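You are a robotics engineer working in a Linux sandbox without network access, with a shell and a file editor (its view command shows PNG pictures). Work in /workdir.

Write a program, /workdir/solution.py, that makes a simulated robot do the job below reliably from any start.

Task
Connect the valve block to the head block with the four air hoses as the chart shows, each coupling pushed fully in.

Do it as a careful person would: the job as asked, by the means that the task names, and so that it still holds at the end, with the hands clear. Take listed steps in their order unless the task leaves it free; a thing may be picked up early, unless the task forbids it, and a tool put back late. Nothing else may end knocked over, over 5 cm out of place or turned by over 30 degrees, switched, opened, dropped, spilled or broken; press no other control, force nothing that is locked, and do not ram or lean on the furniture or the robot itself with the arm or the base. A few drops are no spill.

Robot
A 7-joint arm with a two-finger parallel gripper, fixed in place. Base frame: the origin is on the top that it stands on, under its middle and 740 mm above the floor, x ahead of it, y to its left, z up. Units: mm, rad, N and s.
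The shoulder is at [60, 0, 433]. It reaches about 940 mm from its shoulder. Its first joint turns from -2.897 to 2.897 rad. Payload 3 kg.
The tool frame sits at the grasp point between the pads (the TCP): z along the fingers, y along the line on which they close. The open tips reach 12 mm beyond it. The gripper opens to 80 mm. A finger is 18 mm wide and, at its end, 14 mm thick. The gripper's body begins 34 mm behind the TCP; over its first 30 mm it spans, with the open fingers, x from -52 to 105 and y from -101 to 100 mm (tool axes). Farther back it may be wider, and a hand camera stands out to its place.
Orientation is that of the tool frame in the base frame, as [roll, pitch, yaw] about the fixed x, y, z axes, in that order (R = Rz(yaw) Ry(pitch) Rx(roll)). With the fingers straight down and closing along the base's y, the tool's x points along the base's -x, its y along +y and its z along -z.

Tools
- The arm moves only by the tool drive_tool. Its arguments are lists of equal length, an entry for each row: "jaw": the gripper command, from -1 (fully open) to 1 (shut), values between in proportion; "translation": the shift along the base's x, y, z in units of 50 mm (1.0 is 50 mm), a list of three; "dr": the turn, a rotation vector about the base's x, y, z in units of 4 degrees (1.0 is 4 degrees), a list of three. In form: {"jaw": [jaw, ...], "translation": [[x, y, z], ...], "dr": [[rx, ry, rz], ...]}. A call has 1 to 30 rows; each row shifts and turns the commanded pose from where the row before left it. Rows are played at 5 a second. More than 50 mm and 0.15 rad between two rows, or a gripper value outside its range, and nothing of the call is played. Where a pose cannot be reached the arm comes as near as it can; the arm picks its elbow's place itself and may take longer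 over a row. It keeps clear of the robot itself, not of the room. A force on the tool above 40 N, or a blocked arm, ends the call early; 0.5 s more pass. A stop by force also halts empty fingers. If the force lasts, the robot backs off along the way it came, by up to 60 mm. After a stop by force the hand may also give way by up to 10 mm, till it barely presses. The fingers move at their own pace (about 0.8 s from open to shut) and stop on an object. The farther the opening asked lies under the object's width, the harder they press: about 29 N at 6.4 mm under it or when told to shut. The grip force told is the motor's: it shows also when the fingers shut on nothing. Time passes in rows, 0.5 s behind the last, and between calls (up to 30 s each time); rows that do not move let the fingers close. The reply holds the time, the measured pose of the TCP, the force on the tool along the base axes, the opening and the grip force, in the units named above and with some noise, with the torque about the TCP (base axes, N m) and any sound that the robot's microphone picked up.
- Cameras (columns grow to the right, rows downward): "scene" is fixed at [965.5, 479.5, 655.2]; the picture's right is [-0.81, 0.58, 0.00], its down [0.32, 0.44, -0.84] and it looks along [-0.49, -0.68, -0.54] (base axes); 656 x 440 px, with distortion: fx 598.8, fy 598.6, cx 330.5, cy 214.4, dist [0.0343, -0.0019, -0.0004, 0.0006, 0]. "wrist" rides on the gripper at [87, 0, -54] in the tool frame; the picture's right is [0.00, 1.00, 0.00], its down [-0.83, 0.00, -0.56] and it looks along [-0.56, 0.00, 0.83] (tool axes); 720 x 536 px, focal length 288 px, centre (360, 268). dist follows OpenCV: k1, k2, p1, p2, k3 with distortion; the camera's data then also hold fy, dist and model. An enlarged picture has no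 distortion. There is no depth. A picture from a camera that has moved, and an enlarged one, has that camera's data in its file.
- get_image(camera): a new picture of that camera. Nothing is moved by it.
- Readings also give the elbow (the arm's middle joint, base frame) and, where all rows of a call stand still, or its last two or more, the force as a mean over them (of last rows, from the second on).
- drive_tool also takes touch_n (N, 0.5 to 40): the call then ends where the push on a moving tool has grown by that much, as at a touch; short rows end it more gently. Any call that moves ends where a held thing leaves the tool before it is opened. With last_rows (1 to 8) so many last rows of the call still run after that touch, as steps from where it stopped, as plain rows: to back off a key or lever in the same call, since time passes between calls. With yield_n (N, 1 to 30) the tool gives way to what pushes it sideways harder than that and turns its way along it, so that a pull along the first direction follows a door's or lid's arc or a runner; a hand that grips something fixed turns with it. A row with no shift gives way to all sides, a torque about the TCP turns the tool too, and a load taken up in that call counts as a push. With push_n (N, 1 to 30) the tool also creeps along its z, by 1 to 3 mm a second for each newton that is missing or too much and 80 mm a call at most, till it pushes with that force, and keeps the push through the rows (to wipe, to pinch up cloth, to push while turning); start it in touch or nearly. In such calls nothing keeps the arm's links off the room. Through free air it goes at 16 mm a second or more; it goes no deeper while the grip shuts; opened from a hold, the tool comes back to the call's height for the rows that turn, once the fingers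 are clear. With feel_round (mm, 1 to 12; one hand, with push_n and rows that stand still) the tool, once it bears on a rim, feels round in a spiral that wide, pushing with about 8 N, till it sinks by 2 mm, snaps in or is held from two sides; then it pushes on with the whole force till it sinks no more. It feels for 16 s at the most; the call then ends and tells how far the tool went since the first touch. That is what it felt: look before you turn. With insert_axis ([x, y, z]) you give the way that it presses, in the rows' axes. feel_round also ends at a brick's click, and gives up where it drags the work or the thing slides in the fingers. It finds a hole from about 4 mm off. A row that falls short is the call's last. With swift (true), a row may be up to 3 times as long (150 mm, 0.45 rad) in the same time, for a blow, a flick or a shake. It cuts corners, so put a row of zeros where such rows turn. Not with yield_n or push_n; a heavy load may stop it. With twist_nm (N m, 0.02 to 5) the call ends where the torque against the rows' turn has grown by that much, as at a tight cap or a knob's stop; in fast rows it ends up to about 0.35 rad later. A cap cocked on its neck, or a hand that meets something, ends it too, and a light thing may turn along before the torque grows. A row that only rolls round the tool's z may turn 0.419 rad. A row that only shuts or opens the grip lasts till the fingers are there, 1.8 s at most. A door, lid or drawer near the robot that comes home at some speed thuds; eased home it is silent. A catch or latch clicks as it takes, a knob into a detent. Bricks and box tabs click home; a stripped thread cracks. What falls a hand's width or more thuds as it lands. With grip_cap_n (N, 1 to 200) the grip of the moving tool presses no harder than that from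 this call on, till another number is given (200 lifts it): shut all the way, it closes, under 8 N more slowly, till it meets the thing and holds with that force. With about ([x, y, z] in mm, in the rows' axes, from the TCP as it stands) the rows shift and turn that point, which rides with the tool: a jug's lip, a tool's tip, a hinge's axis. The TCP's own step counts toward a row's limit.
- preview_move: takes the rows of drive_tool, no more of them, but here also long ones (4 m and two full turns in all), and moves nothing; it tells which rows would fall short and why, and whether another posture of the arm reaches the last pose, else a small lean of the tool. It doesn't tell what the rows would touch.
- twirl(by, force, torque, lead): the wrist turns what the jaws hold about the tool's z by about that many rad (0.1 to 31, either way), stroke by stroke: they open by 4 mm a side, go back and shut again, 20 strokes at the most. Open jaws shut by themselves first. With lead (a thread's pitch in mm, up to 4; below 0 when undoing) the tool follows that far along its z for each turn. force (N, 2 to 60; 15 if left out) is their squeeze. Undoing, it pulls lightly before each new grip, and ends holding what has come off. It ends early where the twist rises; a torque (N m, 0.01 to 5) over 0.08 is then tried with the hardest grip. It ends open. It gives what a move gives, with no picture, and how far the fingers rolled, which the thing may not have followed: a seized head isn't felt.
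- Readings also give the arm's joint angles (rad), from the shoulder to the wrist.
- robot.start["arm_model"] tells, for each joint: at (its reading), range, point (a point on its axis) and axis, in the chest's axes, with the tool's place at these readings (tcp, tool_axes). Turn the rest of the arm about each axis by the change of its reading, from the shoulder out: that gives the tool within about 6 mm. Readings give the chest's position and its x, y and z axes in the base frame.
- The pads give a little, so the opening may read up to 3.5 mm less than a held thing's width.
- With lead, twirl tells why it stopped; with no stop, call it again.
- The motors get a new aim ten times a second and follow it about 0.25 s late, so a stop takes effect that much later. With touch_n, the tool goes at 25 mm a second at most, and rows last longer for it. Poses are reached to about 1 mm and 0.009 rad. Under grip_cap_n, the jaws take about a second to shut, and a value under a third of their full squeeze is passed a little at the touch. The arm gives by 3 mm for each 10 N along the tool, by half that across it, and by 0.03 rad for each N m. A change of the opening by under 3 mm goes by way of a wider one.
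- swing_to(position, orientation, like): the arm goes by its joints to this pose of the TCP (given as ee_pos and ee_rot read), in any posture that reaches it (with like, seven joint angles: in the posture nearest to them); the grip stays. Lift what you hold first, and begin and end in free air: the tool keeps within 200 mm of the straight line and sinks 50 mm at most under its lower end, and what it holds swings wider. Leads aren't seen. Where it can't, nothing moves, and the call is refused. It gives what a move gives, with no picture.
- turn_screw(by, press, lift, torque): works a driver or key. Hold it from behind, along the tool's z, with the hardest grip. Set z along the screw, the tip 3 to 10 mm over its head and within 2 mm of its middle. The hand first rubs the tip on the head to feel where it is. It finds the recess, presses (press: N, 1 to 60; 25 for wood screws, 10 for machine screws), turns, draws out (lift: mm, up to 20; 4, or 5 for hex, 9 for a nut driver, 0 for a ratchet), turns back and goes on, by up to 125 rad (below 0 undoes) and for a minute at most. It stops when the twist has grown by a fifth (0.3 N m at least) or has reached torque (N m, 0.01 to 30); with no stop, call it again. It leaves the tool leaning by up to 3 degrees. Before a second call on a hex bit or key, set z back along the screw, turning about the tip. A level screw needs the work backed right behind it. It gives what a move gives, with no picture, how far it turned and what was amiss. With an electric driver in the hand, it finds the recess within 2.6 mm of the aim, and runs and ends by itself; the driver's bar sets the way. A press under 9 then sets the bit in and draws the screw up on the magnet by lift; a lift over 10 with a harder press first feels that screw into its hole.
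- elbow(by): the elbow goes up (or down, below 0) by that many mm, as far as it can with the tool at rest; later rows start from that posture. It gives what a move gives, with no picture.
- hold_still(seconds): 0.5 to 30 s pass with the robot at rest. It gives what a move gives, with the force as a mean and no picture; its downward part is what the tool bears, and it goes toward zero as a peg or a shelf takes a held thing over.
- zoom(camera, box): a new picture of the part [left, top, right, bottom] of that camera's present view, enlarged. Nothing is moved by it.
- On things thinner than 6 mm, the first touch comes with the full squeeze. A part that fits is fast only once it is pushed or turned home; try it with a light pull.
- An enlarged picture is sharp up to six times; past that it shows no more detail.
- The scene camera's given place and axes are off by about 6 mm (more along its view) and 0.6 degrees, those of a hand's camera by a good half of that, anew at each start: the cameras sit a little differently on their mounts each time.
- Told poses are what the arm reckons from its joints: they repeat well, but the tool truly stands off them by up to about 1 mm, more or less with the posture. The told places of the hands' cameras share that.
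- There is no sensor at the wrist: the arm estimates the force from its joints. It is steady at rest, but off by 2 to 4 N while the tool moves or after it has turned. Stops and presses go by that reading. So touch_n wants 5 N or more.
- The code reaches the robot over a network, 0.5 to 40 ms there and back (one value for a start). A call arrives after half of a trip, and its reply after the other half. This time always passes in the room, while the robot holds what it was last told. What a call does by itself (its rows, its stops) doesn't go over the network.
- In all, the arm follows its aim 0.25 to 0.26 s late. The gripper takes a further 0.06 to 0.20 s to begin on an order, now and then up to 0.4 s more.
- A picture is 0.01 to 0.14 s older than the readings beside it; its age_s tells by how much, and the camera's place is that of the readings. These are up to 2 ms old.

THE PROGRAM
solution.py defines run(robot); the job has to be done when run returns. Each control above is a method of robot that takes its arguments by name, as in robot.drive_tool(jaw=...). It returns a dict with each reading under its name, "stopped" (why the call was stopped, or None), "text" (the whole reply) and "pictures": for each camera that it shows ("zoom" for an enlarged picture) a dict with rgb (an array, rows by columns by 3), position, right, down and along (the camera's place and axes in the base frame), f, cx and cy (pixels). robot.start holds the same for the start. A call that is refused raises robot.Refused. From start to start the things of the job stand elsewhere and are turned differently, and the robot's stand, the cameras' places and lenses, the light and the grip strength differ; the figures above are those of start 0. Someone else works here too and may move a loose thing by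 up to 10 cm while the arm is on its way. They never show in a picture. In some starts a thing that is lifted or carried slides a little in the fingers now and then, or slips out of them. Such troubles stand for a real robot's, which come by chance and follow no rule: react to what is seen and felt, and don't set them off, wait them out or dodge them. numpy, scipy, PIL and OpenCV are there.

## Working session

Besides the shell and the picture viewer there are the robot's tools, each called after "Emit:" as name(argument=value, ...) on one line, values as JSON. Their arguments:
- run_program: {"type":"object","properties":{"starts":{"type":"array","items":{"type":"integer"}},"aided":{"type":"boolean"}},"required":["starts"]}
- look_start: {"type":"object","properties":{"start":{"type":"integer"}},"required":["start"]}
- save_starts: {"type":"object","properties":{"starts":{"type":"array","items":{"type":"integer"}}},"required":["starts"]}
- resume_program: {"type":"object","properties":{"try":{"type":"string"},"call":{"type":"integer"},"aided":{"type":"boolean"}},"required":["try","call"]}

Start 0 reads:
time: 0.0
ee_pos: [489.9, 189.6, 274.2]
ee_rot: [3.142, 0.0, 3.141]
force: [0.0, 0.0, 0.0]
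wrist_torque: [0.0, 0.0, 0.0]
grip_width: 80.0
grip_force: 0.0
joint angles: [0.415, 0.03, 0.0, 2.494, 0.0, 0.618, 0.415]
elbow: [144.0, 37.0, 745.9]
chest position: [-0.1, 0.1, 433.0]
chest axes: [[1.0, 0.0004, 0.0], [-0.0004, 1.0, 0.0], [0.0, 0.0, 1.0]]
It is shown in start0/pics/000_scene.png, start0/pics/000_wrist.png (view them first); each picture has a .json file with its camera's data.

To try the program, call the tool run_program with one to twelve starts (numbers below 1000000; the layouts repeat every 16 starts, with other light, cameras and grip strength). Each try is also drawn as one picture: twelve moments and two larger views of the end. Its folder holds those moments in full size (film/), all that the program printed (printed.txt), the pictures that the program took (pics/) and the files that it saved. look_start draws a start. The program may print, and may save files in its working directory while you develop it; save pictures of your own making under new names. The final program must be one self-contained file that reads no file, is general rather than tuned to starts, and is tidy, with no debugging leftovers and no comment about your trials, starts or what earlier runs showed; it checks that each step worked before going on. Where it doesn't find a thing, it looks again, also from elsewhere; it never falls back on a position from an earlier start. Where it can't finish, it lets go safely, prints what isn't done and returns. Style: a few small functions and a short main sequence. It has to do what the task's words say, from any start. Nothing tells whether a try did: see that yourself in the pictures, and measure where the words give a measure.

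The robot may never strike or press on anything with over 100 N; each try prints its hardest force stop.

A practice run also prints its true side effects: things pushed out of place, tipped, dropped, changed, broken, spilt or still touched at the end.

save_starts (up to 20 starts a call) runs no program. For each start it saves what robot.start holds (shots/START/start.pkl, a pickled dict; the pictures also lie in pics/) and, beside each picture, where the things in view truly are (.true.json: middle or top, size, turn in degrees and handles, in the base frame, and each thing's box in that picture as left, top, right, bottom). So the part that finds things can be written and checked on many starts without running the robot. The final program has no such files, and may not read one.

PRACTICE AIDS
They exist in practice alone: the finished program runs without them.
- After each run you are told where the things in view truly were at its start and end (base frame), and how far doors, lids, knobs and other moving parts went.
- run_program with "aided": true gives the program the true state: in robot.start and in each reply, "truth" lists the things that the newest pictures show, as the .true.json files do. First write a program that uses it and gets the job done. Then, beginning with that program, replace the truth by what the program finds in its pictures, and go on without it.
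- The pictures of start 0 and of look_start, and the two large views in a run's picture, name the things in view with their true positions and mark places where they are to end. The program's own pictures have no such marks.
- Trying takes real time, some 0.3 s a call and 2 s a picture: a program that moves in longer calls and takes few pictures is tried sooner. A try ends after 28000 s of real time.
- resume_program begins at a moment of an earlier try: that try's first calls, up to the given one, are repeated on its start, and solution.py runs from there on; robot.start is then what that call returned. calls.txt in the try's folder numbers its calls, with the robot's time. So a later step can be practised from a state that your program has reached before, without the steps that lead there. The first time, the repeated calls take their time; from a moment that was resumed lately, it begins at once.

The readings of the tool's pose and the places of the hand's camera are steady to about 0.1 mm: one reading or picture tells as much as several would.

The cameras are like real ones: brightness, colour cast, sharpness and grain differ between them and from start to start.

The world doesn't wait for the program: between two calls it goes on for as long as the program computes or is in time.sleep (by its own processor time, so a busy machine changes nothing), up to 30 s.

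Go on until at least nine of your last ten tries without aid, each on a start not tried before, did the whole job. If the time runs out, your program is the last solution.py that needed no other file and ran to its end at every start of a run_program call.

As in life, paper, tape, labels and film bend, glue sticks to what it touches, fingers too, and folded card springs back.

```bash
cd /workdir; ls -laR . | head -50; cat start0/pics/*.json
```

```text
.:
total 16
drwxr-xr-x  4 agent agent 4096 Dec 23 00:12 .
drwxr-xr-x 22 root  root  4096 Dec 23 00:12 ..
drwxr-xr-x  2 agent agent 4096 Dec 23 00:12 pics
drwxr-xr-x  3 agent agent 4096 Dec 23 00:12 start0

./pics:
total 8
drwxr-xr-x 2 agent agent 4096 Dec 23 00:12 .
drwxr-xr-x 4 agent agent 4096 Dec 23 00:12 ..

./start0:
total 12
drwxr-xr-x 3 agent agent 4096 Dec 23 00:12 .
drwxr-xr-x 4 agent agent 4096 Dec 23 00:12 ..
drwxr-xr-x 2 agent agent 4096 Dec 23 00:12 pics

./start0/pics:
total 880
drwxr-xr-x 2 agent agent   4096 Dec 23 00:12 .
drwxr-xr-x 3 agent agent   4096 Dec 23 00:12 ..
-rw-r--r-- 1 agent agent    272 Jan  1  1970 000_scene.json
-rw-r--r-- 1 agent agent 413536 Jan  1  1970 000_scene.png
-rw-r--r-- 1 agent agent    190 Jan  1  1970 000_wrist.json
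-rw-r--r-- 1 agent agent 469276 Jan  1  1970 000_wrist.png
{"position": [965.5, 479.5, 655.2], "right": [-0.811, 0.585, 0.0], "down": [0.3171, 0.4397, -0.8403], "along": [-0.4916, -0.6815, -0.5422], "f": 598.8, "cx": 330.5, "cy": 214.4, "fy": 598.6, "dist": [0.0343, -0.0019, -0.0004, 0.0006, 0], "model": "radial", "age_s": 0.135}{"position": [403.6, 190.4, 327.6], "right": [0.0001, 1.0, -0.0001], "down": [0.8268, 0.0, 0.5624], "along": [0.5624, -0.0001, -0.8268], "f": 288.5, "cx": 360.0, "cy": 268.0, "age_s": 0.113}
```

View /workdir/start0/pics/000_scene.png

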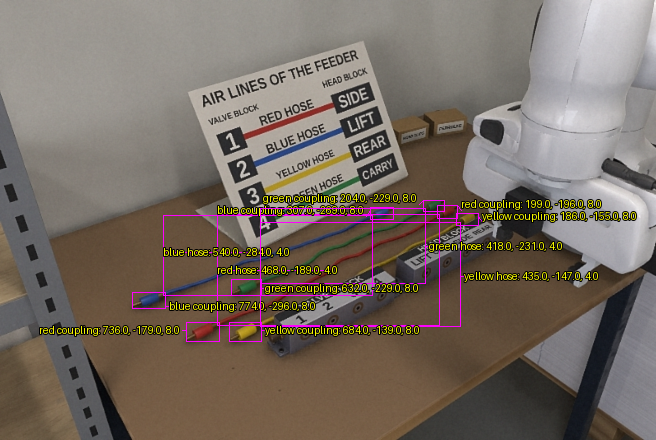

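View /workdir/start0/pics/000_wrist.png

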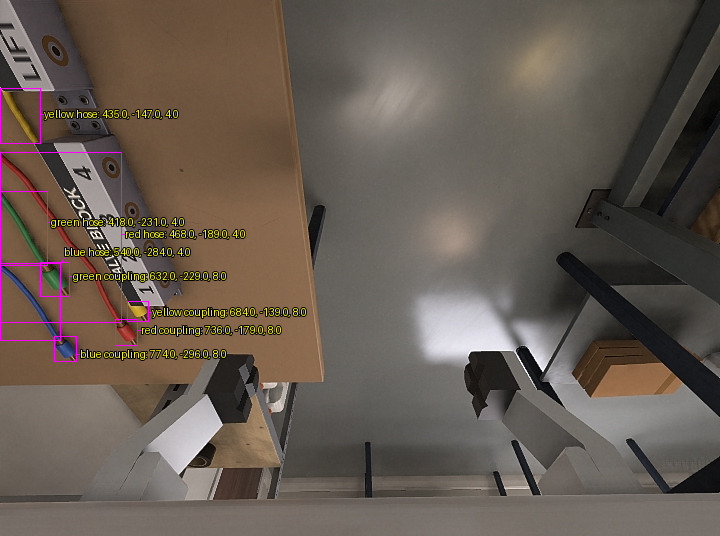

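Emit:
save_starts(starts=[0,1,2,3,4,5,6,7,8,9,10,11,12,13,14,15,16,17,18,19])

```text
shots/0: start.pkl, pics/000_scene.true.json, pics/000_wrist.true.json
shots/1: start.pkl, pics/000_scene.true.json, pics/000_wrist.true.json
shots/2: start.pkl, pics/000_scene.true.json, pics/000_wrist.true.json
shots/3: start.pkl, pics/000_scene.true.json, pics/000_wrist.true.json
shots/4: start.pkl, pics/000_scene.true.json, pics/000_wrist.true.json
shots/5: start.pkl, pics/000_scene.true.json, pics/000_wrist.true.json
shots/6: start.pkl, pics/000_scene.true.json, pics/000_wrist.true.json
shots/7: start.pkl, pics/000_scene.true.json, pics/000_wrist.true.json
shots/8: start.pkl, pics/000_scene.true.json, pics/000_wrist.true.json
shots/9: start.pkl, pics/000_scene.true.json, pics/000_wrist.true.json
shots/10: start.pkl, pics/000_scene.true.json, pics/000_wrist.true.json
shots/11: start.pkl, pics/000_scene.true.json, pics/000_wrist.true.json
shots/12: start.pkl, pics/000_scene.true.json, pics/000_wrist.true.json
shots/13: start.pkl, pics/000_scene.true.json, pics/000_wrist.true.json
shots/14: start.pkl, pics/000_scene.true.json, pics/000_wrist.true.json
shots/15: start.pkl, pics/000_scene.true.json, pics/000_wrist.true.json
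shots/16: start.pkl, pics/000_scene.true.json, pics/000_wrist.true.json
shots/17: start.pkl, pics/000_scene.true.json, pics/000_wrist.true.json
shots/18: start.pkl, pics/000_scene.true.json, pics/000_wrist.true.json
shots/19: start.pkl, pics/000_scene.true.json, pics/000_wrist.true.json
```

```bash
cd /workdir; ls -R shots/0; cat shots/0/pics/000_scene.true.json; echo; cat shots/0/pics/000_wrist.true.json; python3 -c "
import pickle
d=pickle.load(open('shots/0/start.pkl','rb'))
for k,v in d.items():
    if k=='pictures':
        for c,p in v.items(): print(c,{a:(b.shape if a=='rgb' else b) for a,b in p.items()})
    else: print(k,v)
"; nproc; free -g; python3 -V; pip list 2>/dev/null; fc-list | head -30
```

```text
shots/0:
pics
start.pkl

shots/0/pics:
000_scene.json
000_scene.png
000_scene.true.json
000_wrist.json
000_wrist.png
000_wrist.true.json
{"time_s": 0.0, "things": [{"name": "red hose", "centre": [468.0, -189.0, 4.0], "corners": [[223.0, -196.0, 8.0], [223.0, -196.0, 8.0], [712.0, -179.0, 8.0], [712.0, -179.0, 8.0]], "top_z": 8.0, "box": [217, 214, 439, 325]}, {"name": "red coupling", "centre": [736.0, -179.0, 8.0], "size": [16.0, 16.0, 52.0], "yaw": 92.0, "tilt": 90, "foot_top_z": [0.0, 16.0], "box": [186, 322, 219, 341]}, {"name": "red coupling", "centre": [199.0, -196.0, 8.0], "size": [16.0, 16.0, 52.0], "yaw": 92.0, "tilt": 90, "foot_top_z": [0.0, 16.0], "box": [437, 205, 457, 218]}, {"name": "blue hose", "centre": [540.0, -284.0, 4.0], "corners": [[331.0, -271.0, 8.0], [750.0, -295.0, 8.0], [750.0, -295.0, 8.0], [331.0, -271.0, 8.0]], "top_z": 8.0, "box": [163, 215, 372, 295]}, {"name": "blue coupling", "centre": [774.0, -296.0, 8.0], "size": [16.0, 16.0, 52.0], "yaw": 87.0, "tilt": 90, "foot_top_z": [0.0, 16.0], "box": [132, 292, 165, 308]}, {"name": "blue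 coupling", "centre": [307.0, -269.0, 8.0], "size": [16.0, 16.0, 52.0], "yaw": 87.0, "tilt": 90, "foot_top_z": [0.0, 16.0], "box": [370, 207, 393, 219]}, {"name": "yellow hose", "centre": [435.0, -147.0, 4.0], "corners": [[210.0, -154.0, 8.0], [210.0, -154.0, 8.0], [660.0, -140.0, 8.0], [660.0, -140.0, 8.0]], "top_z": 8.0, "box": [260, 222, 460, 326]}, {"name": "yellow coupling", "centre": [684.0, -139.0, 8.0], "size": [16.0, 16.0, 52.0], "yaw": 92.0, "tilt": 90, "foot_top_z": [0.0, 16.0], "box": [229, 322, 261, 341]}, {"name": "yellow coupling", "centre": [186.0, -155.0, 8.0], "size": [16.0, 16.0, 52.0], "yaw": 92.0, "tilt": 90, "foot_top_z": [0.0, 16.0], "box": [456, 213, 478, 225]}, {"name": "green hose", "centre": [418.0, -231.0, 4.0], "corners": [[228.0, -229.0, 8.0], [228.0, -229.0, 8.0], [608.0, -229.0, 8.0], [608.0, -229.0, 8.0]], "top_z": 8.0, "box": [260, 208, 425, 283]}, {"name": "green coupling", "centre": [632.0, -229.0, 8.0], "size": [16.0, 16.0, 52.0], "yaw": 90.0, "tilt": 90, "foot_top_z": [0.0, 16.0], "box": [231, 279, 261, 295]}, {"name": "green coupling", "centre": [204.0, -229.0, 8.0], "size": [16.0, 16.0, 52.0], "yaw": 90.0, "tilt": 90, "foot_top_z": [0.0, 16.0], "box": [423, 200, 444, 211]}]}
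{"time_s": 0.0, "things": [{"name": "red hose", "centre": [468.0, -189.0, 4.0], "corners": [[223.0, -196.0, 8.0], [223.0, -196.0, 8.0], [712.0, -179.0, 8.0], [712.0, -179.0, 8.0]], "top_z": 8.0, "box": [0, 152, 121, 322]}, {"name": "red coupling", "centre": [736.0, -179.0, 8.0], "size": [16.0, 16.0, 52.0], "yaw": 92.0, "tilt": 90, "foot_top_z": [0.0, 16.0], "box": [115, 319, 137, 345]}, {"name": "red coupling", "centre": [199.0, -196.0, 8.0], "size": [16.0, 16.0, 52.0], "yaw": 92.0, "tilt": 90, "foot_top_z": [0.0, 16.0]}, {"name": "blue hose", "centre": [540.0, -284.0, 4.0], "corners": [[331.0, -271.0, 8.0], [750.0, -295.0, 8.0], [750.0, -295.0, 8.0], [331.0, -271.0, 8.0]], "top_z": 8.0, "box": [0, 263, 60, 340]}, {"name": "blue coupling", "centre": [774.0, -296.0, 8.0], "size": [16.0, 16.0, 52.0], "yaw": 87.0, "tilt": 90, "foot_top_z": [0.0, 16.0], "box": [54, 336, 76, 361]}, {"name": "blue coupling", "centre": [307.0, -269.0, 8.0], "size": [16.0, 16.0, 52.0], "yaw": 87.0, "tilt": 90, "foot_top_z": [0.0, 16.0]}, {"name": "yellow hose", "centre": [435.0, -147.0, 4.0], "corners": [[210.0, -154.0, 8.0], [210.0, -154.0, 8.0], [660.0, -140.0, 8.0], [660.0, -140.0, 8.0]], "top_z": 8.0, "box": [0, 88, 40, 143]}, {"name": "yellow coupling", "centre": [684.0, -139.0, 8.0], "size": [16.0, 16.0, 52.0], "yaw": 92.0, "tilt": 90, "foot_top_z": [0.0, 16.0], "box": [127, 301, 148, 321]}, {"name": "yellow coupling", "centre": [186.0, -155.0, 8.0], "size": [16.0, 16.0, 52.0], "yaw": 92.0, "tilt": 90, "foot_top_z": [0.0, 16.0]}, {"name": "green hose", "centre": [418.0, -231.0, 4.0], "corners": [[228.0, -229.0, 8.0], [228.0, -229.0, 8.0], [608.0, -229.0, 8.0], [608.0, -229.0, 8.0]], "top_z": 8.0, "box": [0, 191, 47, 265]}, {"name": "green coupling", "centre": [632.0, -229.0, 8.0], "size":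 [16.0, 16.0, 52.0], "yaw": 90.0, "tilt": 90, "foot_top_z": [0.0, 16.0], "box": [40, 262, 69, 296]}, {"name": "green coupling", "centre": [204.0, -229.0, 8.0], "size": [16.0, 16.0, 52.0], "yaw": 90.0, "tilt": 90, "foot_top_z": [0.0, 16.0]}]}stopped None
text time: 0.0
ee_pos: [489.9, 189.6, 274.2]
ee_rot: [3.142, 0.0, 3.141]
force: [0.0, 0.0, 0.0]
wrist_torque: [0.0, 0.0, 0.0]
grip_width: 80.0
grip_force: 0.0
joint angles: [0.415, 0.03, 0.0, 2.494, 0.0, 0.618, 0.415]
elbow: [144.0, 37.0, 745.9]
chest position: [-0.1, 0.1, 433.0]
chest axes: [[1.0, 0.0004, 0.0], [-0.0004, 1.0, 0.0], [0.0, 0.0, 1.0]]
time 0.0
ee_pos [489.9, 189.6, 274.2]
ee_rot [3.142, 0.0, 3.141]
force [0.0, 0.0, 0.0]
wrist_torque [0.0, 0.0, 0.0]
grip_width 80.0
grip_force 0.0
joint angles [0.415, 0.03, 0.0, 2.494, 0.0, 0.618, 0.415]
elbow [144.0, 37.0, 745.9]
chest position [-0.1, 0.1, 433.0]
chest axes [[1.0, 0.0004, 0.0], [-0.0004, 1.0, 0.0], [0.0, 0.0, 1.0]]
scene {'position': array([965.5, 479.5, 655.2]), 'right': array([-0.811,  0.585,  0.   ]), 'down': array([ 0.3171,  0.4397, -0.8403]), 'along': array([-0.4916, -0.6815, -0.5422]), 'f': 598.8, 'cx': 330.5, 'cy': 214.4, 'fy': 598.6, 'dist': array([ 0.0343, -0.0019, -0.0004,  0.0006,  0.    ]), 'model': 'radial', 'age_s': 0.135, 'rgb': (440, 656, 3)}
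wrist {'position': array([403.6, 190.4, 327.6]), 'right': array([ 1.e-04,  1.e+00, -1.e-04]), 'down': array([0.8268, 0.    , 0.5624]), 'along': array([ 5.624e-01, -1.000e-04, -8.268e-01]), 'f': 288.5, 'cx': 360.0, 'cy': 268.0, 'age_s': 0.113, 'rgb': (536, 720, 3)}
arm_model {'at': [0.41539, 0.03037, -0.00017, 2.49355, 0.00017, 0.61732, 0.41486], 'range': [[-2.86234, 2.86234], [-1.72788, 1.72788], [-2.86234, 2.86234], [0.10472, 3.03687], [-2.86234, 2.86234], [-0.57596, 3.12414], [-3.64774, 2.07694]], 'point': [[60.0, 0.0, 0.0], [60.0, 0.0, 0.0], [68.8, 3.9, 315.9], [144.2, 37.1, 313.4], [409.3, 153.9, 48.1], [409.3, 153.9, 48.1], [489.8, 189.5, -58.8]], 'axis': [[0.0, 0.0, 1.0], [-0.4035, 0.915, 0.0], [0.0277, 0.0122, 0.9995], [-0.4033, 0.9151, 0.0], [0.53, 0.2336, -0.8152], [-0.4032, 0.9151, 0.0001], [0.0003, 0.0003, -1.0]], 'slides': [False, False, False, False, False, False, False], 'tcp': [489.9, 189.5, -158.8], 'tool_axes': [[-1.0, -0.0001, -0.0003], [-0.0001, 1.0, 0.0003], [0.0003, 0.0003, -1.0]]}
2
               total        used        free      shared  buff/cache   available
Mem:               3           0           3           0           0           3
Swap:              0           0           0
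Python 3.13.15bash: fc-list: command not found
```

```bash
cd /workdir; mkdir -p v; python3 -c "
import pickle,numpy as np
from PIL import Image
for name,rng in (('a',range(0,6)),('b',range(6,12)),('c',range(12,18))):
  for cam in ('scene','wrist'):
    ims=[pickle.load(open(f'shots/{i}/start.pkl','rb'))['pictures'][cam]['rgb'] for i in rng]
    print([i.shape for i in ims])
    Image.fromarray(np.vstack([np.hstack(ims[j:j+2]) for j in (0,2,4)])).save(f'v/{cam}_{name}.png')
"
```

```text
[(440, 656, 3), (440, 656, 3), (440, 656, 3), (440, 656, 3), (440, 656, 3), (440, 656, 3)]
[(536, 720, 3), (536, 720, 3), (536, 720, 3), (536, 720, 3), (536, 720, 3), (536, 720, 3)]
[(440, 656, 3), (440, 656, 3), (440, 656, 3), (440, 656, 3), (440, 656, 3), (440, 656, 3)]
[(536, 720, 3), (536, 720, 3), (536, 720, 3), (536, 720, 3), (536, 720, 3), (536, 720, 3)]
[(440, 656, 3), (440, 656, 3), (440, 656, 3), (440, 656, 3), (440, 656, 3), (440, 656, 3)]
[(536, 720, 3), (536, 720, 3), (536, 720, 3), (536, 720, 3), (536, 720, 3), (536, 720, 3)]
```

View /workdir/v/scene_a.png

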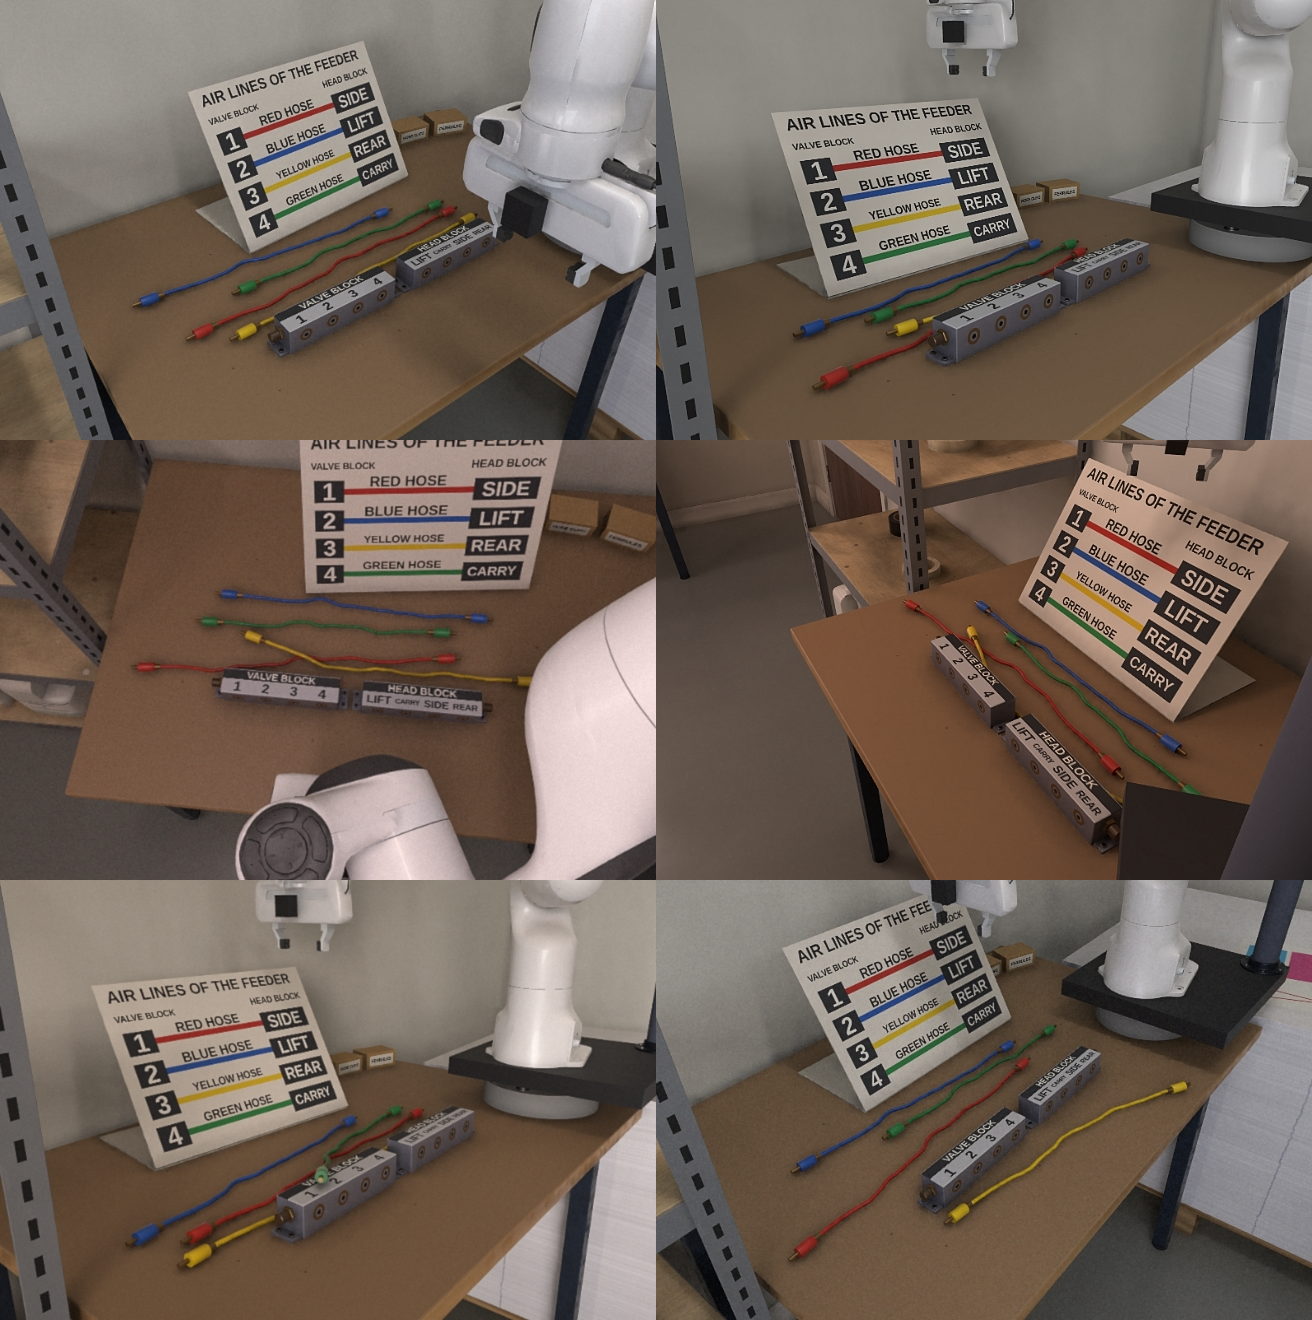

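View /workdir/v/scene_b.png

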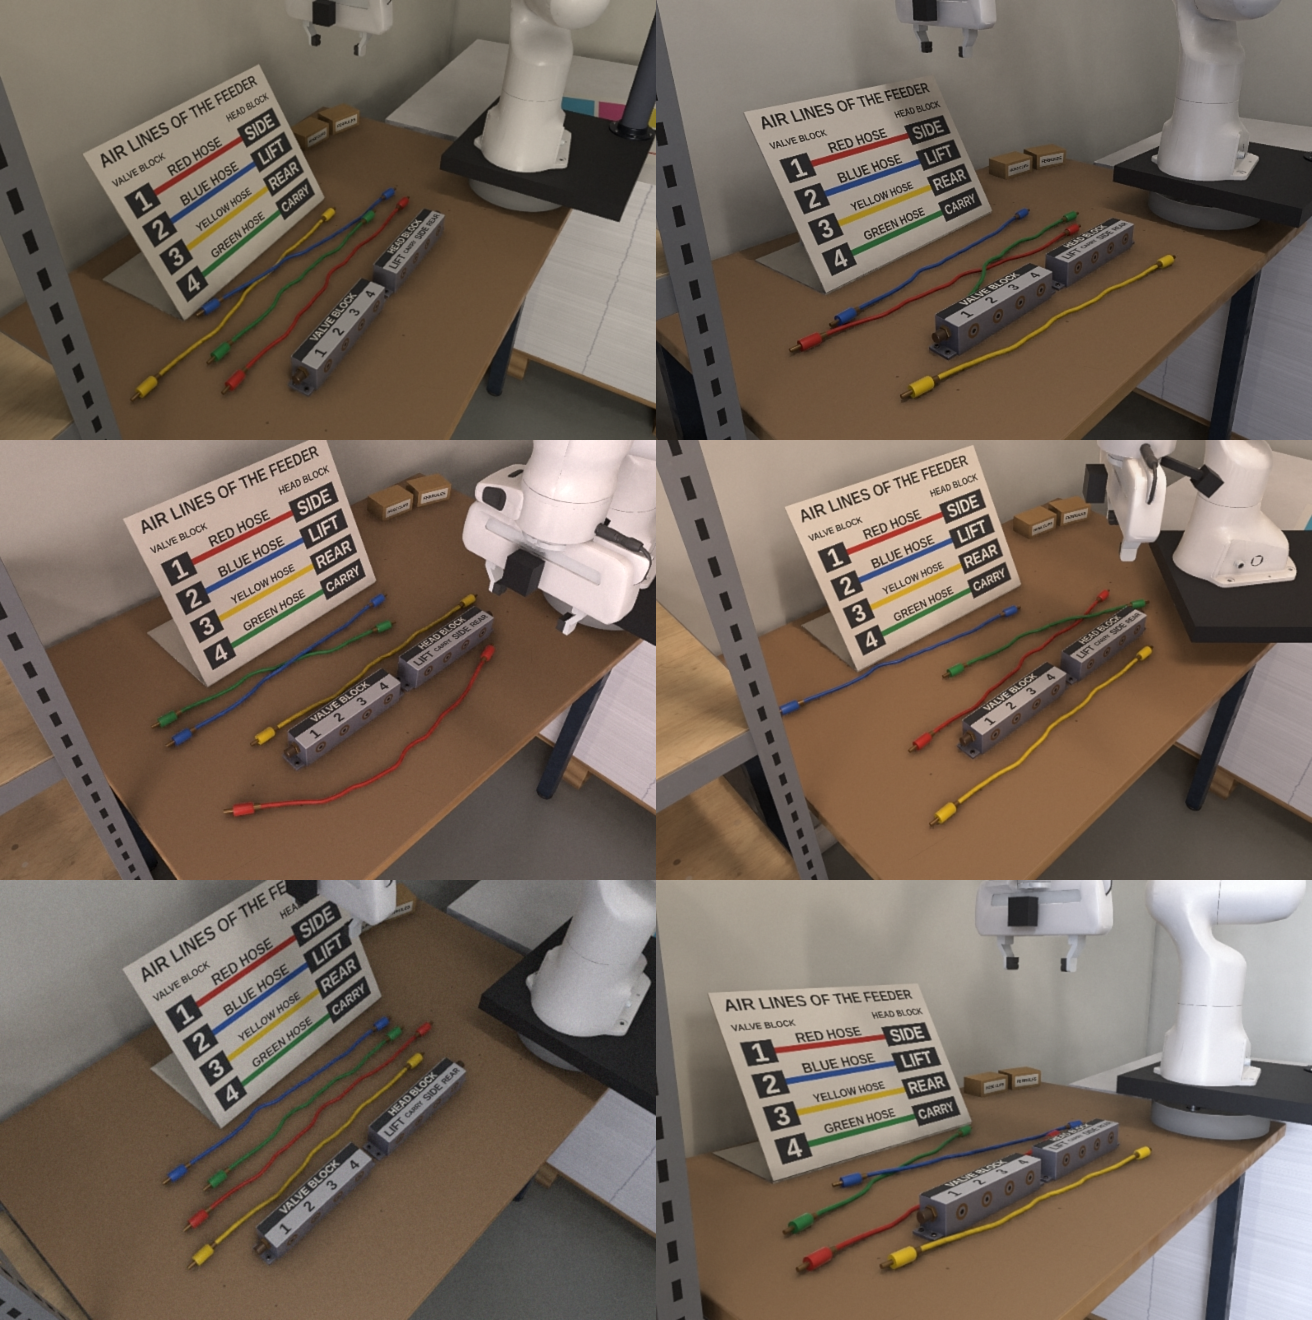

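View /workdir/v/scene_c.png

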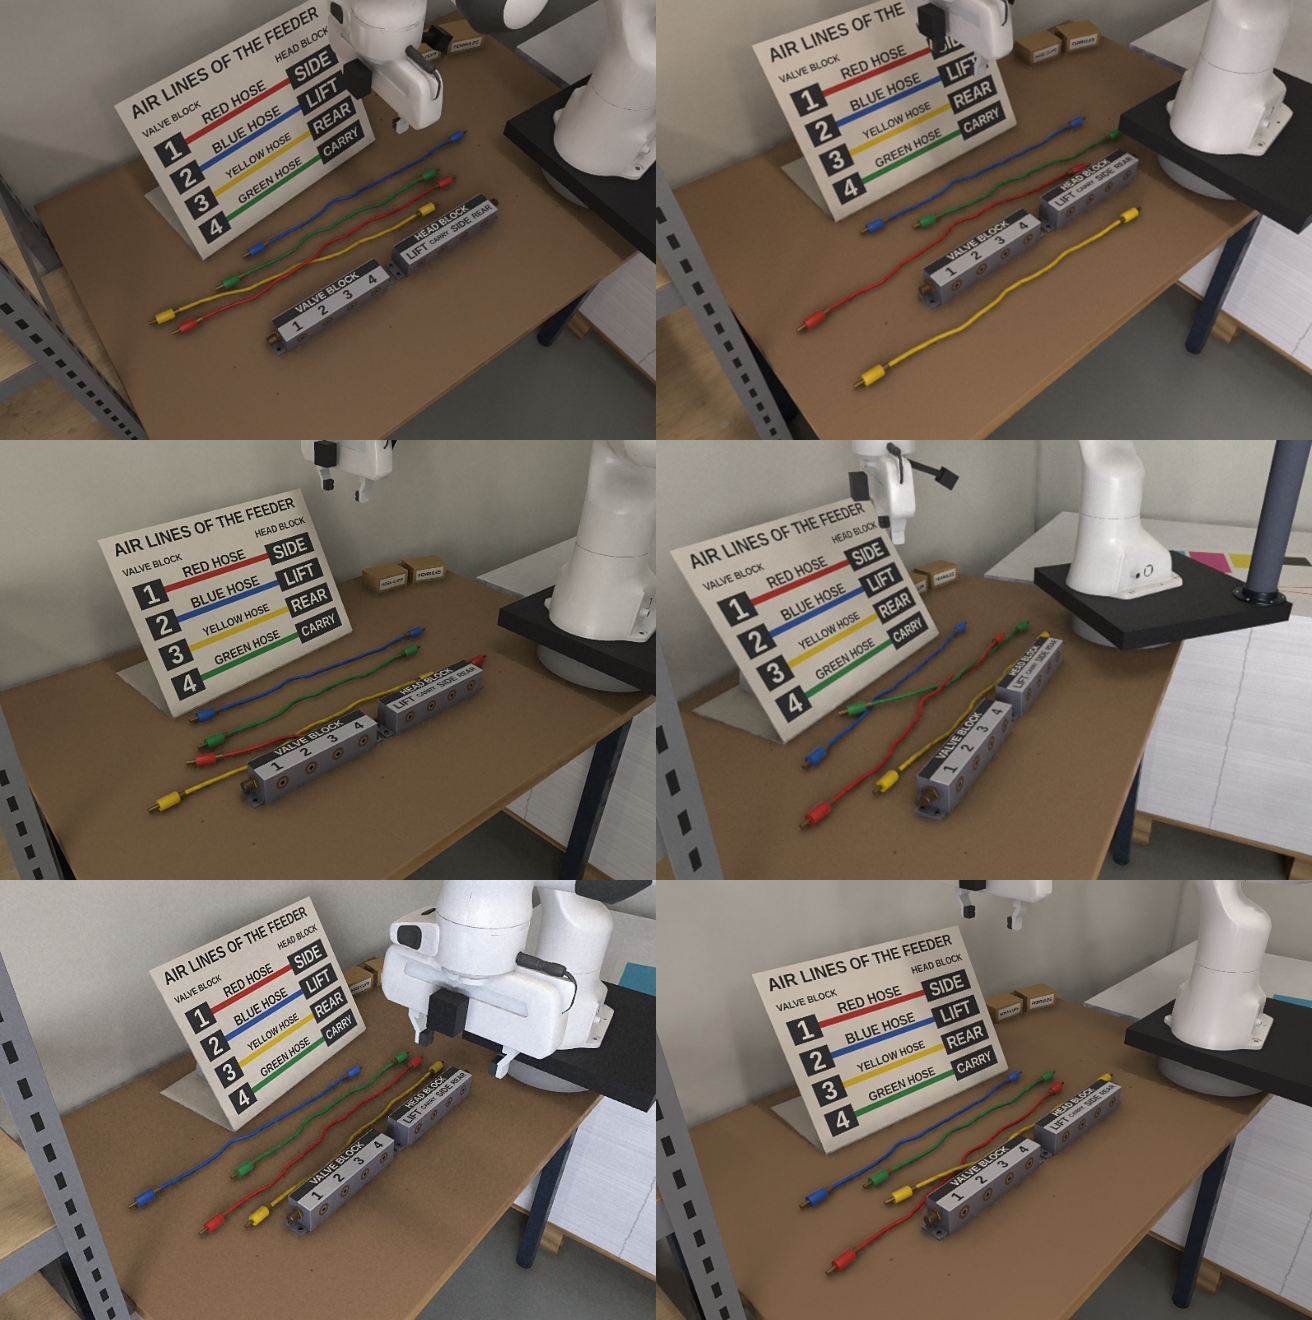

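View /workdir/v/wrist_a.png

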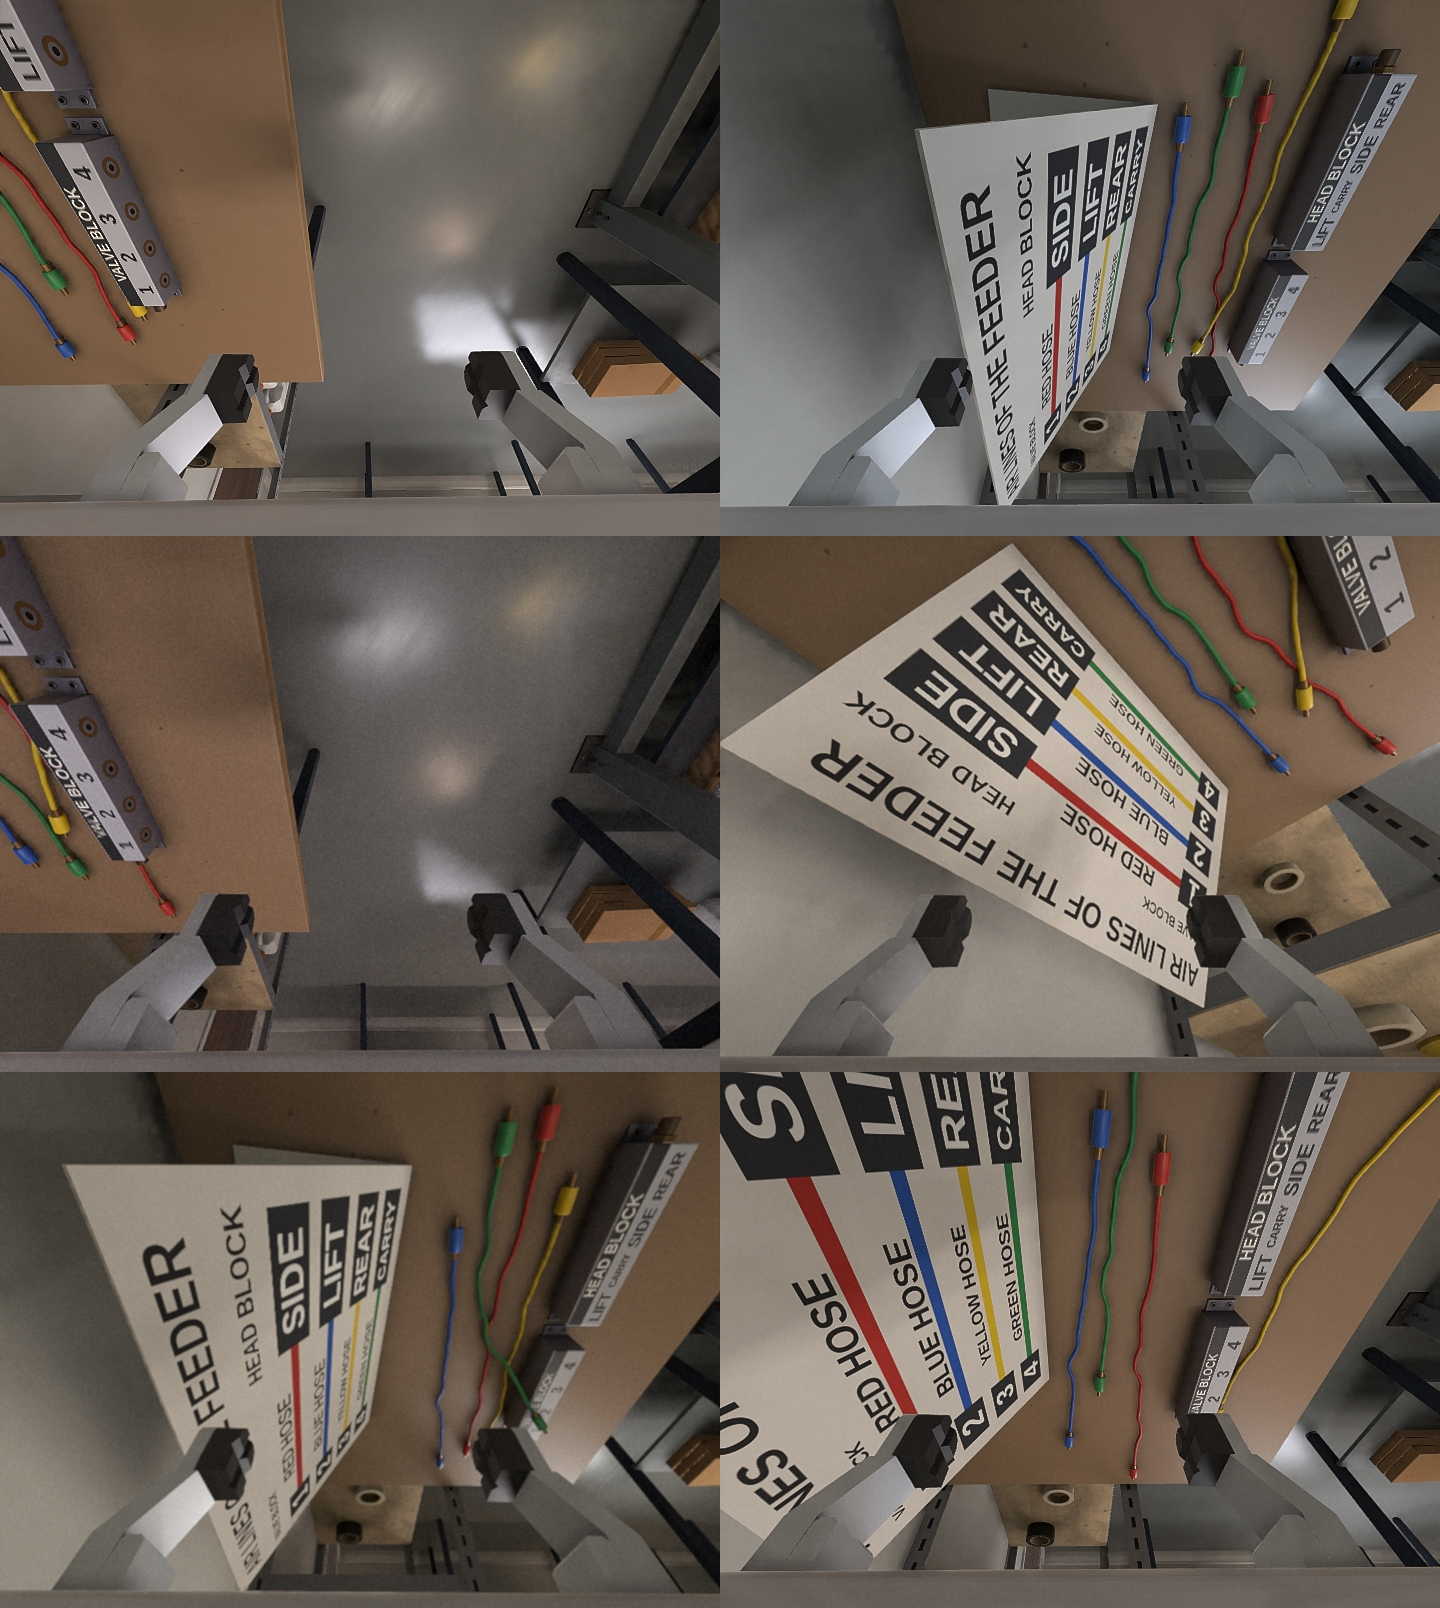

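```bash
cd /workdir; python3 -c "
import pickle,json,numpy as np
for i in range(20):
    d=pickle.load(open(f'shots/{i}/start.pkl','rb'))
    s=d['pictures']['scene']
    print(i,'ee',d['ee_pos'],d['ee_rot'],'cam',s['position'],s['along'],s['f'],'wf',d['pictures']['wrist']['f'],d['chest position'])
    t=json.load(open(f'shots/{i}/pics/000_scene.true.json'))['things']
    print('    ',' '.join(f\"{x['name'][0]}{[int(a) for a in x['centre']]}/{x.get('yaw'):.0f}/{x.get('tilt')}\" for x in t if 'coupl' in x['name']), [x['name'] for x in t if 'coupl' not in x['name'] and 'hose' not in x['name']])
"; python3 -c "import cv2,scipy,numpy;print(cv2.__version__,scipy.__version__,numpy.__version__)"; python3 -c "import matplotlib"; python3 -c "import mujoco"
```

```text
0 ee [489.9, 189.6, 274.2] [3.142, 0.0, 3.141] cam [965.5 479.5 655.2] [-0.4916 -0.6815 -0.5422] 598.8 wf 288.5 [-0.1, 0.1, 433.0]
     r[736, -179, 8]/92/90 r[199, -196, 8]/92/90 b[774, -296, 8]/87/90 b[307, -269, 8]/87/90 y[684, -139, 8]/92/90 y[186, -155, 8]/92/90 g[632, -229, 8]/90/90 g[204, -229, 8]/90/90 []
1 ee [351.5, -397.8, 325.8] [3.141, 0.0, -3.14] cam [1126.5  408.   359.3] [-0.6895 -0.6759 -0.2603] 598.8 wf 288.5 [-0.1, -0.0, 432.9]
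     r[826, -131, 8]/95/90 r[291, -185, 8]/96/90 b[780, -259, 8]/92/90 b[312, -274, 8]/92/90 y[695, -171, 9]/79/87 y[199, -134, 8]/88/90 g[693, -226, 8]/90/90 g[265, -226, 8]/90/90 []
2 ee [517.0, 214.9, 263.1] [-3.142, 0.0, 3.142] cam [477.9 248.6 996.9] [ 0.0388 -0.3798 -0.9243] 598.8 wf 288.5 [0.1, -0.0, 433.0]
     r[848, -111, 8]/97/90 r[314, -180, 8]/97/90 b[725, -271, 8]/89/90 b[257, -266, 8]/89/90 y[666, -188, 9]/73/87 y[174, -150, 8]/92/90 g[751, -211, 8]/92/90 g[324, -230, 8]/93/90 []
3 ee [517.6, 214.2, 341.2] [-3.141, 0.002, -3.141] cam [-332.   258.1  634.4] [ 0.782   0.2007 -0.5901] 582.0 wf 288.5 [-0.1, 0.1, 432.9]
     r[590, 647, 8]/150/90 r[257, 230, 8]/132/90 b[619, 509, 8]/140/90 b[321, 149, 8]/140/90 y[525, 506, 8]/119/88 g[525, 429, 8]/136/90 g[230, 120, 8]/136/90 []
4 ee [346.0, -329.0, 319.3] [3.142, 0.0, -3.14] cam [1172.1  415.4  390.2] [-0.7352 -0.6087 -0.2982] 598.8 wf 288.5 [-0.1, 0.1, 433.0]
     r[779, -115, 8]/93/90 r[241, -142, 8]/93/90 b[821, -162, 8]/96/90 b[356, -214, 8]/96/90 y[810, -78, 8]/92/90 y[313, -96, 8]/92/90 g[638, -39, 56]/130/101 g[255, -182, 8]/91/90 []
5 ee [398.6, -179.4, 288.7] [-3.141, 0.0, -3.14] cam [1122.4  456.8  658.3] [-0.6275 -0.5039 -0.5936] 598.8 wf 288.5 [0.1, -0.0, 433.1]
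     r[872, -63, 8]/93/90 r[335, -91, 8]/93/90 b[769, -193, 8]/85/90 b[303, -153, 8]/85/90 y[699, 60, 8]/85/90 y[219, 176, 8]/63/90 g[628, -142, 8]/87/90 g[200, -122, 8]/87/90 []
6 ee [269.6, -303.5, 334.8] [3.141, 0.0, 3.14] cam [1149.2  250.2  694.9] [-0.6867 -0.4365 -0.5814] 594.7 wf 288.5 [-0.1, 0.0, 432.9]
     r[754, -171, 8]/90/90 r[216, -174, 8]/90/90 b[660, -303, 8]/77/87 b[200, -216, 8]/83/90 y[830, -270, 8]/90/90 y[332, -282, 8]/91/90 g[725, -225, 8]/88/90 g[297, -210, 8]/88/90 []
7 ee [442.2, -293.8, 343.7] [3.141, 0.0, -3.141] cam [1142.1  446.9  461.1] [-0.6806 -0.6212 -0.3885] 598.8 wf 288.5 [-0.0, -0.1, 433.2]
     r[819, -179, 8]/87/90 r[283, -129, 8]/90/90 b[750, -195, 8]/97/90 b[285, -250, 8]/97/90 y[781, 1, 8]/83/90 y[287, 62, 8]/83/90 g[642, -78, 8]/117/90 g[233, -170, 8]/88/90 []
8 ee [481.7, 102.1, 305.9] [-3.141, 0.0, -3.141] cam [1018.   354.3  753.3] [-0.48   -0.5279 -0.7007] 598.8 wf 288.5 [0.0, 0.1, 433.0]
     r[817, -67, 8]/58/90 r[306, -35, 8]/107/90 b[815, -235, 8]/91/90 b[348, -272, 8]/94/90 y[716, -150, 8]/90/90 y[218, -153, 8]/90/90 g[814, -282, 8]/88/90 g[394, -209, 8]/79/90 []
9 ee [329.7, 339.6, 342.8] [-3.14, 0.0, -3.141] cam [ 497.9 1029.   697.2] [-0.0024 -0.7782 -0.628 ] 598.8 wf 288.5 [-0.0, 0.1, 433.0]
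     r[600, 393, 8]/139/90 r[255, -19, 8]/144/90 b[825, 318, 8]/127/90 b[451, 37, 8]/127/90 y[557, 526, 8]/135/90 y[208, 171, 8]/135/90 g[555, 222, 8]/130/90 g[188, 11, 8]/110/88 []
10 ee [413.5, -245.4, 361.1] [3.141, 0.0, 3.141] cam [873.  211.  858.7] [-0.4237 -0.4125 -0.8064] 598.8 wf 288.5 [0.2, -0.0, 433.1]
     r[745, -198, 8]/90/90 r[207, -196, 8]/90/90 b[719, -283, 8]/88/90 b[252, -263, 8]/88/90 y[775, -148, 8]/91/90 y[277, -159, 8]/91/90 g[682, -229, 8]/90/90 g[254, -229, 8]/90/90 []
11 ee [475.8, -96.0, 318.3] [-3.142, 0.0, 3.141] cam [1182.2  375.9  337.3] [-0.7555 -0.6127 -0.2321] 598.8 wf 288.5 [-0.1, -0.0, 433.0]
     r[833, -132, 8]/97/90 r[296, -174, 8]/96/90 b[667, -283, 8]/75/87 b[210, -180, 8]/75/90 y[773, -64, 8]/84/90 y[278, -12, 8]/84/90 g[794, -219, 8]/102/90 g[377, -316, 8]/103/90 []
12 ee [453.3, -134.2, 314.2] [-3.14, 0.0, 3.142] cam [848.3 327.3 901.7] [-0.3282 -0.4777 -0.8149] 598.8 wf 288.5 [-0.0, 0.0, 432.9]
     r[810, -144, 8]/86/90 r[273, -134, 8]/87/90 b[646, -207, 8]/90/90 b[178, -210, 8]/90/90 y[834, -180, 8]/83/90 y[342, -104, 8]/88/90 g[715, -176, 8]/87/90 g[287, -166, 8]/89/90 []
13 ee [424.0, -235.8, 274.1] [3.141, 0.0, 3.141] cam [909.5 386.  714.9] [-0.4656 -0.5489 -0.6941] 598.8 wf 288.5 [0.0, -0.2, 432.9]
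     r[758, -160, 8]/94/90 r[223, -146, 8]/80/90 b[589, -265, 8]/88/90 b[121, -249, 8]/88/90 y[743, -30, 8]/87/90 y[246, -6, 8]/87/90 g[517, -218, 8]/84/90 g[91, -173, 8]/85/90 []
14 ee [334.5, -350.4, 303.7] [3.14, -0.001, 3.141] cam [1001.4  453.1  593.2] [-0.5353 -0.6772 -0.5047] 598.8 wf 288.5 [0.0, -0.0, 432.8]
     r[724, -192, 8]/-110/91 r[196, -128, 9]/-87/94 b[672, -289, 8]/89/90 b[205, -279, 8]/89/90 y[803, -146, 8]/91/90 y[308, -145, 8]/79/90 g[693, -222, 8]/91/90 g[265, -232, 8]/91/90 []
15 ee [481.6, 60.1, 266.5] [-3.142, 0.0, 3.14] cam [657.6 950.2 500.4] [-0.3217 -0.8331 -0.4499] 598.8 wf 288.5 [0.2, -0.0, 433.1]
     r[657, 363, 8]/130/90 r[274, -10, 12]/137/89 b[646, 245, 8]/137/90 b[324, -94, 8]/137/90 y[566, 333, 8]/131/90 y[188, 9, 8]/131/90 g[574, 142, 9]/88/87 g[207, -52, 9]/120/93 []
16 ee [545.9, 73.4, 326.8] [-3.141, 0.0, -3.14] cam [1056.1  327.6  681.3] [-0.6077 -0.5253 -0.5956] 598.8 wf 288.5 [-0.1, 0.0, 433.2]
     r[736, -179, 8]/92/90 r[199, -196, 8]/92/90 b[774, -296, 8]/87/90 b[307, -270, 8]/87/90 y[684, -139, 8]/92/90 y[186, -155, 8]/92/90 g[632, -229, 8]/90/90 g[204, -229, 8]/90/90 []
17 ee [419.6, -243.4, 348.2] [-3.141, 0.0, -3.14] cam [1098.9  355.8  579.6] [-0.6355 -0.5735 -0.5169] 581.3 wf 288.5 [-0.2, -0.0, 433.0]
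     r[826, -131, 8]/95/90 r[291, -185, 8]/96/90 b[780, -259, 8]/92/90 b[312, -274, 8]/92/90 y[695, -171, 9]/79/87 y[199, -134, 8]/88/90 g[693, -226, 8]/90/90 g[265, -226, 8]/90/90 []
18 ee [399.1, -260.8, 295.8] [-3.142, 0.0, -3.141] cam [882.6 368.9 804.5] [-0.3716 -0.5676 -0.7347] 598.8 wf 288.5 [0.1, -0.2, 432.9]
     r[848, -111, 8]/97/90 r[314, -180, 8]/97/90 b[725, -271, 8]/89/90 b[257, -266, 8]/89/90 y[666, -188, 9]/73/87 y[174, -150, 8]/92/90 g[751, -211, 8]/92/90 g[324, -230, 8]/93/90 []
19 ee [206.7, 348.0, 350.8] [-3.142, 0.0, -3.14] cam [113.3 682.7 974.6] [ 0.2777 -0.272  -0.9214] 598.8 wf 288.5 [-0.0, -0.1, 432.9]
     r[590, 647, 8]/150/90 r[257, 230, 8]/132/90 b[619, 509, 8]/140/90 b[321, 149, 8]/140/90 y[525, 506, 8]/119/88 y[175, 167, 8]/153/90 g[525, 429, 8]/136/90 g[230, 120, 8]/136/90 []
4.12.0 1.16.1 2.3.5Traceback (most recent call last):
  File "<string>", line 1, in <module>
    import matplotlib
ModuleNotFoundError: No module named 'matplotlib'
```

Emit:
look_start(start=4)

```text
time: 0.0
ee_pos: [346.0, -329.0, 319.3]
ee_rot: [3.142, 0.0, -3.14]
force: [0.0, 0.0, 0.0]
wrist_torque: [0.0, 0.0, 0.0]
grip_width: 79.9
grip_force: 0.1
joint angles: [-0.855, -0.161, 0.0, 2.574, 0.0, 0.728, -0.855]
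elbow: [80.1, -23.2, 758.1]
chest position: [-0.1, 0.1, 433.0]
chest axes: [[1.0, 0.0004, 0.0], [-0.0004, 1.0, 0.0], [0.0, 0.0, 1.0]]
pictures: runs/002_start4/pics/000_scene.png, runs/002_start4/pics/000_wrist.png
```

View /workdir/runs/002_start4/pics/000_scene.png

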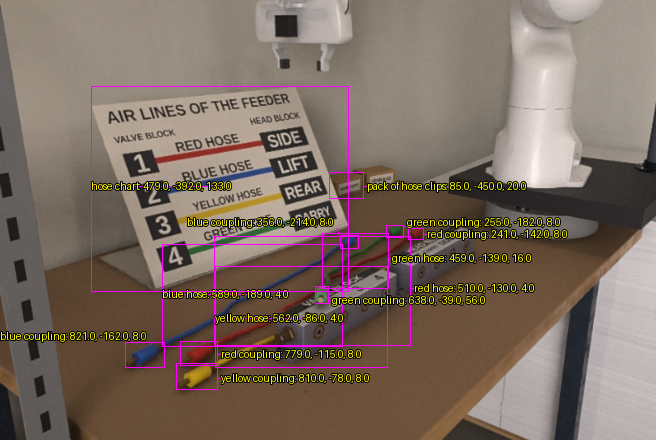

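```bash
cd /workdir; python3 -c "import mujoco; print(mujoco.__version__)"; python3 -c "
import importlib.metadata as m
print([ (d.name,d.version) for d in m.distributions()])"; ls runs runs/*; which gcc cc
```

```text
3.10.0
[('opencv-python-headless', '4.12.0.88'), ('PyOpenGL', '3.1.10'), ('scipy', '1.16.1'), ('pillow', '12.3.0'), ('fsspec', '2024.12.0'), ('numpy', '2.3.5'), ('absl-py', '2.2.2'), ('glfw', '2.10.0'), ('mujoco', '3.10.0'), ('etils', '1.12.0'), ('typing_extensions', '4.15.0'), ('importlib_resources', '6.4.4'), ('zipp', '3.21.0')]
runs:
002_start4

runs/002_start4:
picswhich: no gcc in (/usr/local/sbin:/usr/local/bin:/usr/sbin:/usr/bin:/sbin:/bin)
which: no cc in (/usr/local/sbin:/usr/local/bin:/usr/sbin:/usr/bin:/sbin:/bin)
```

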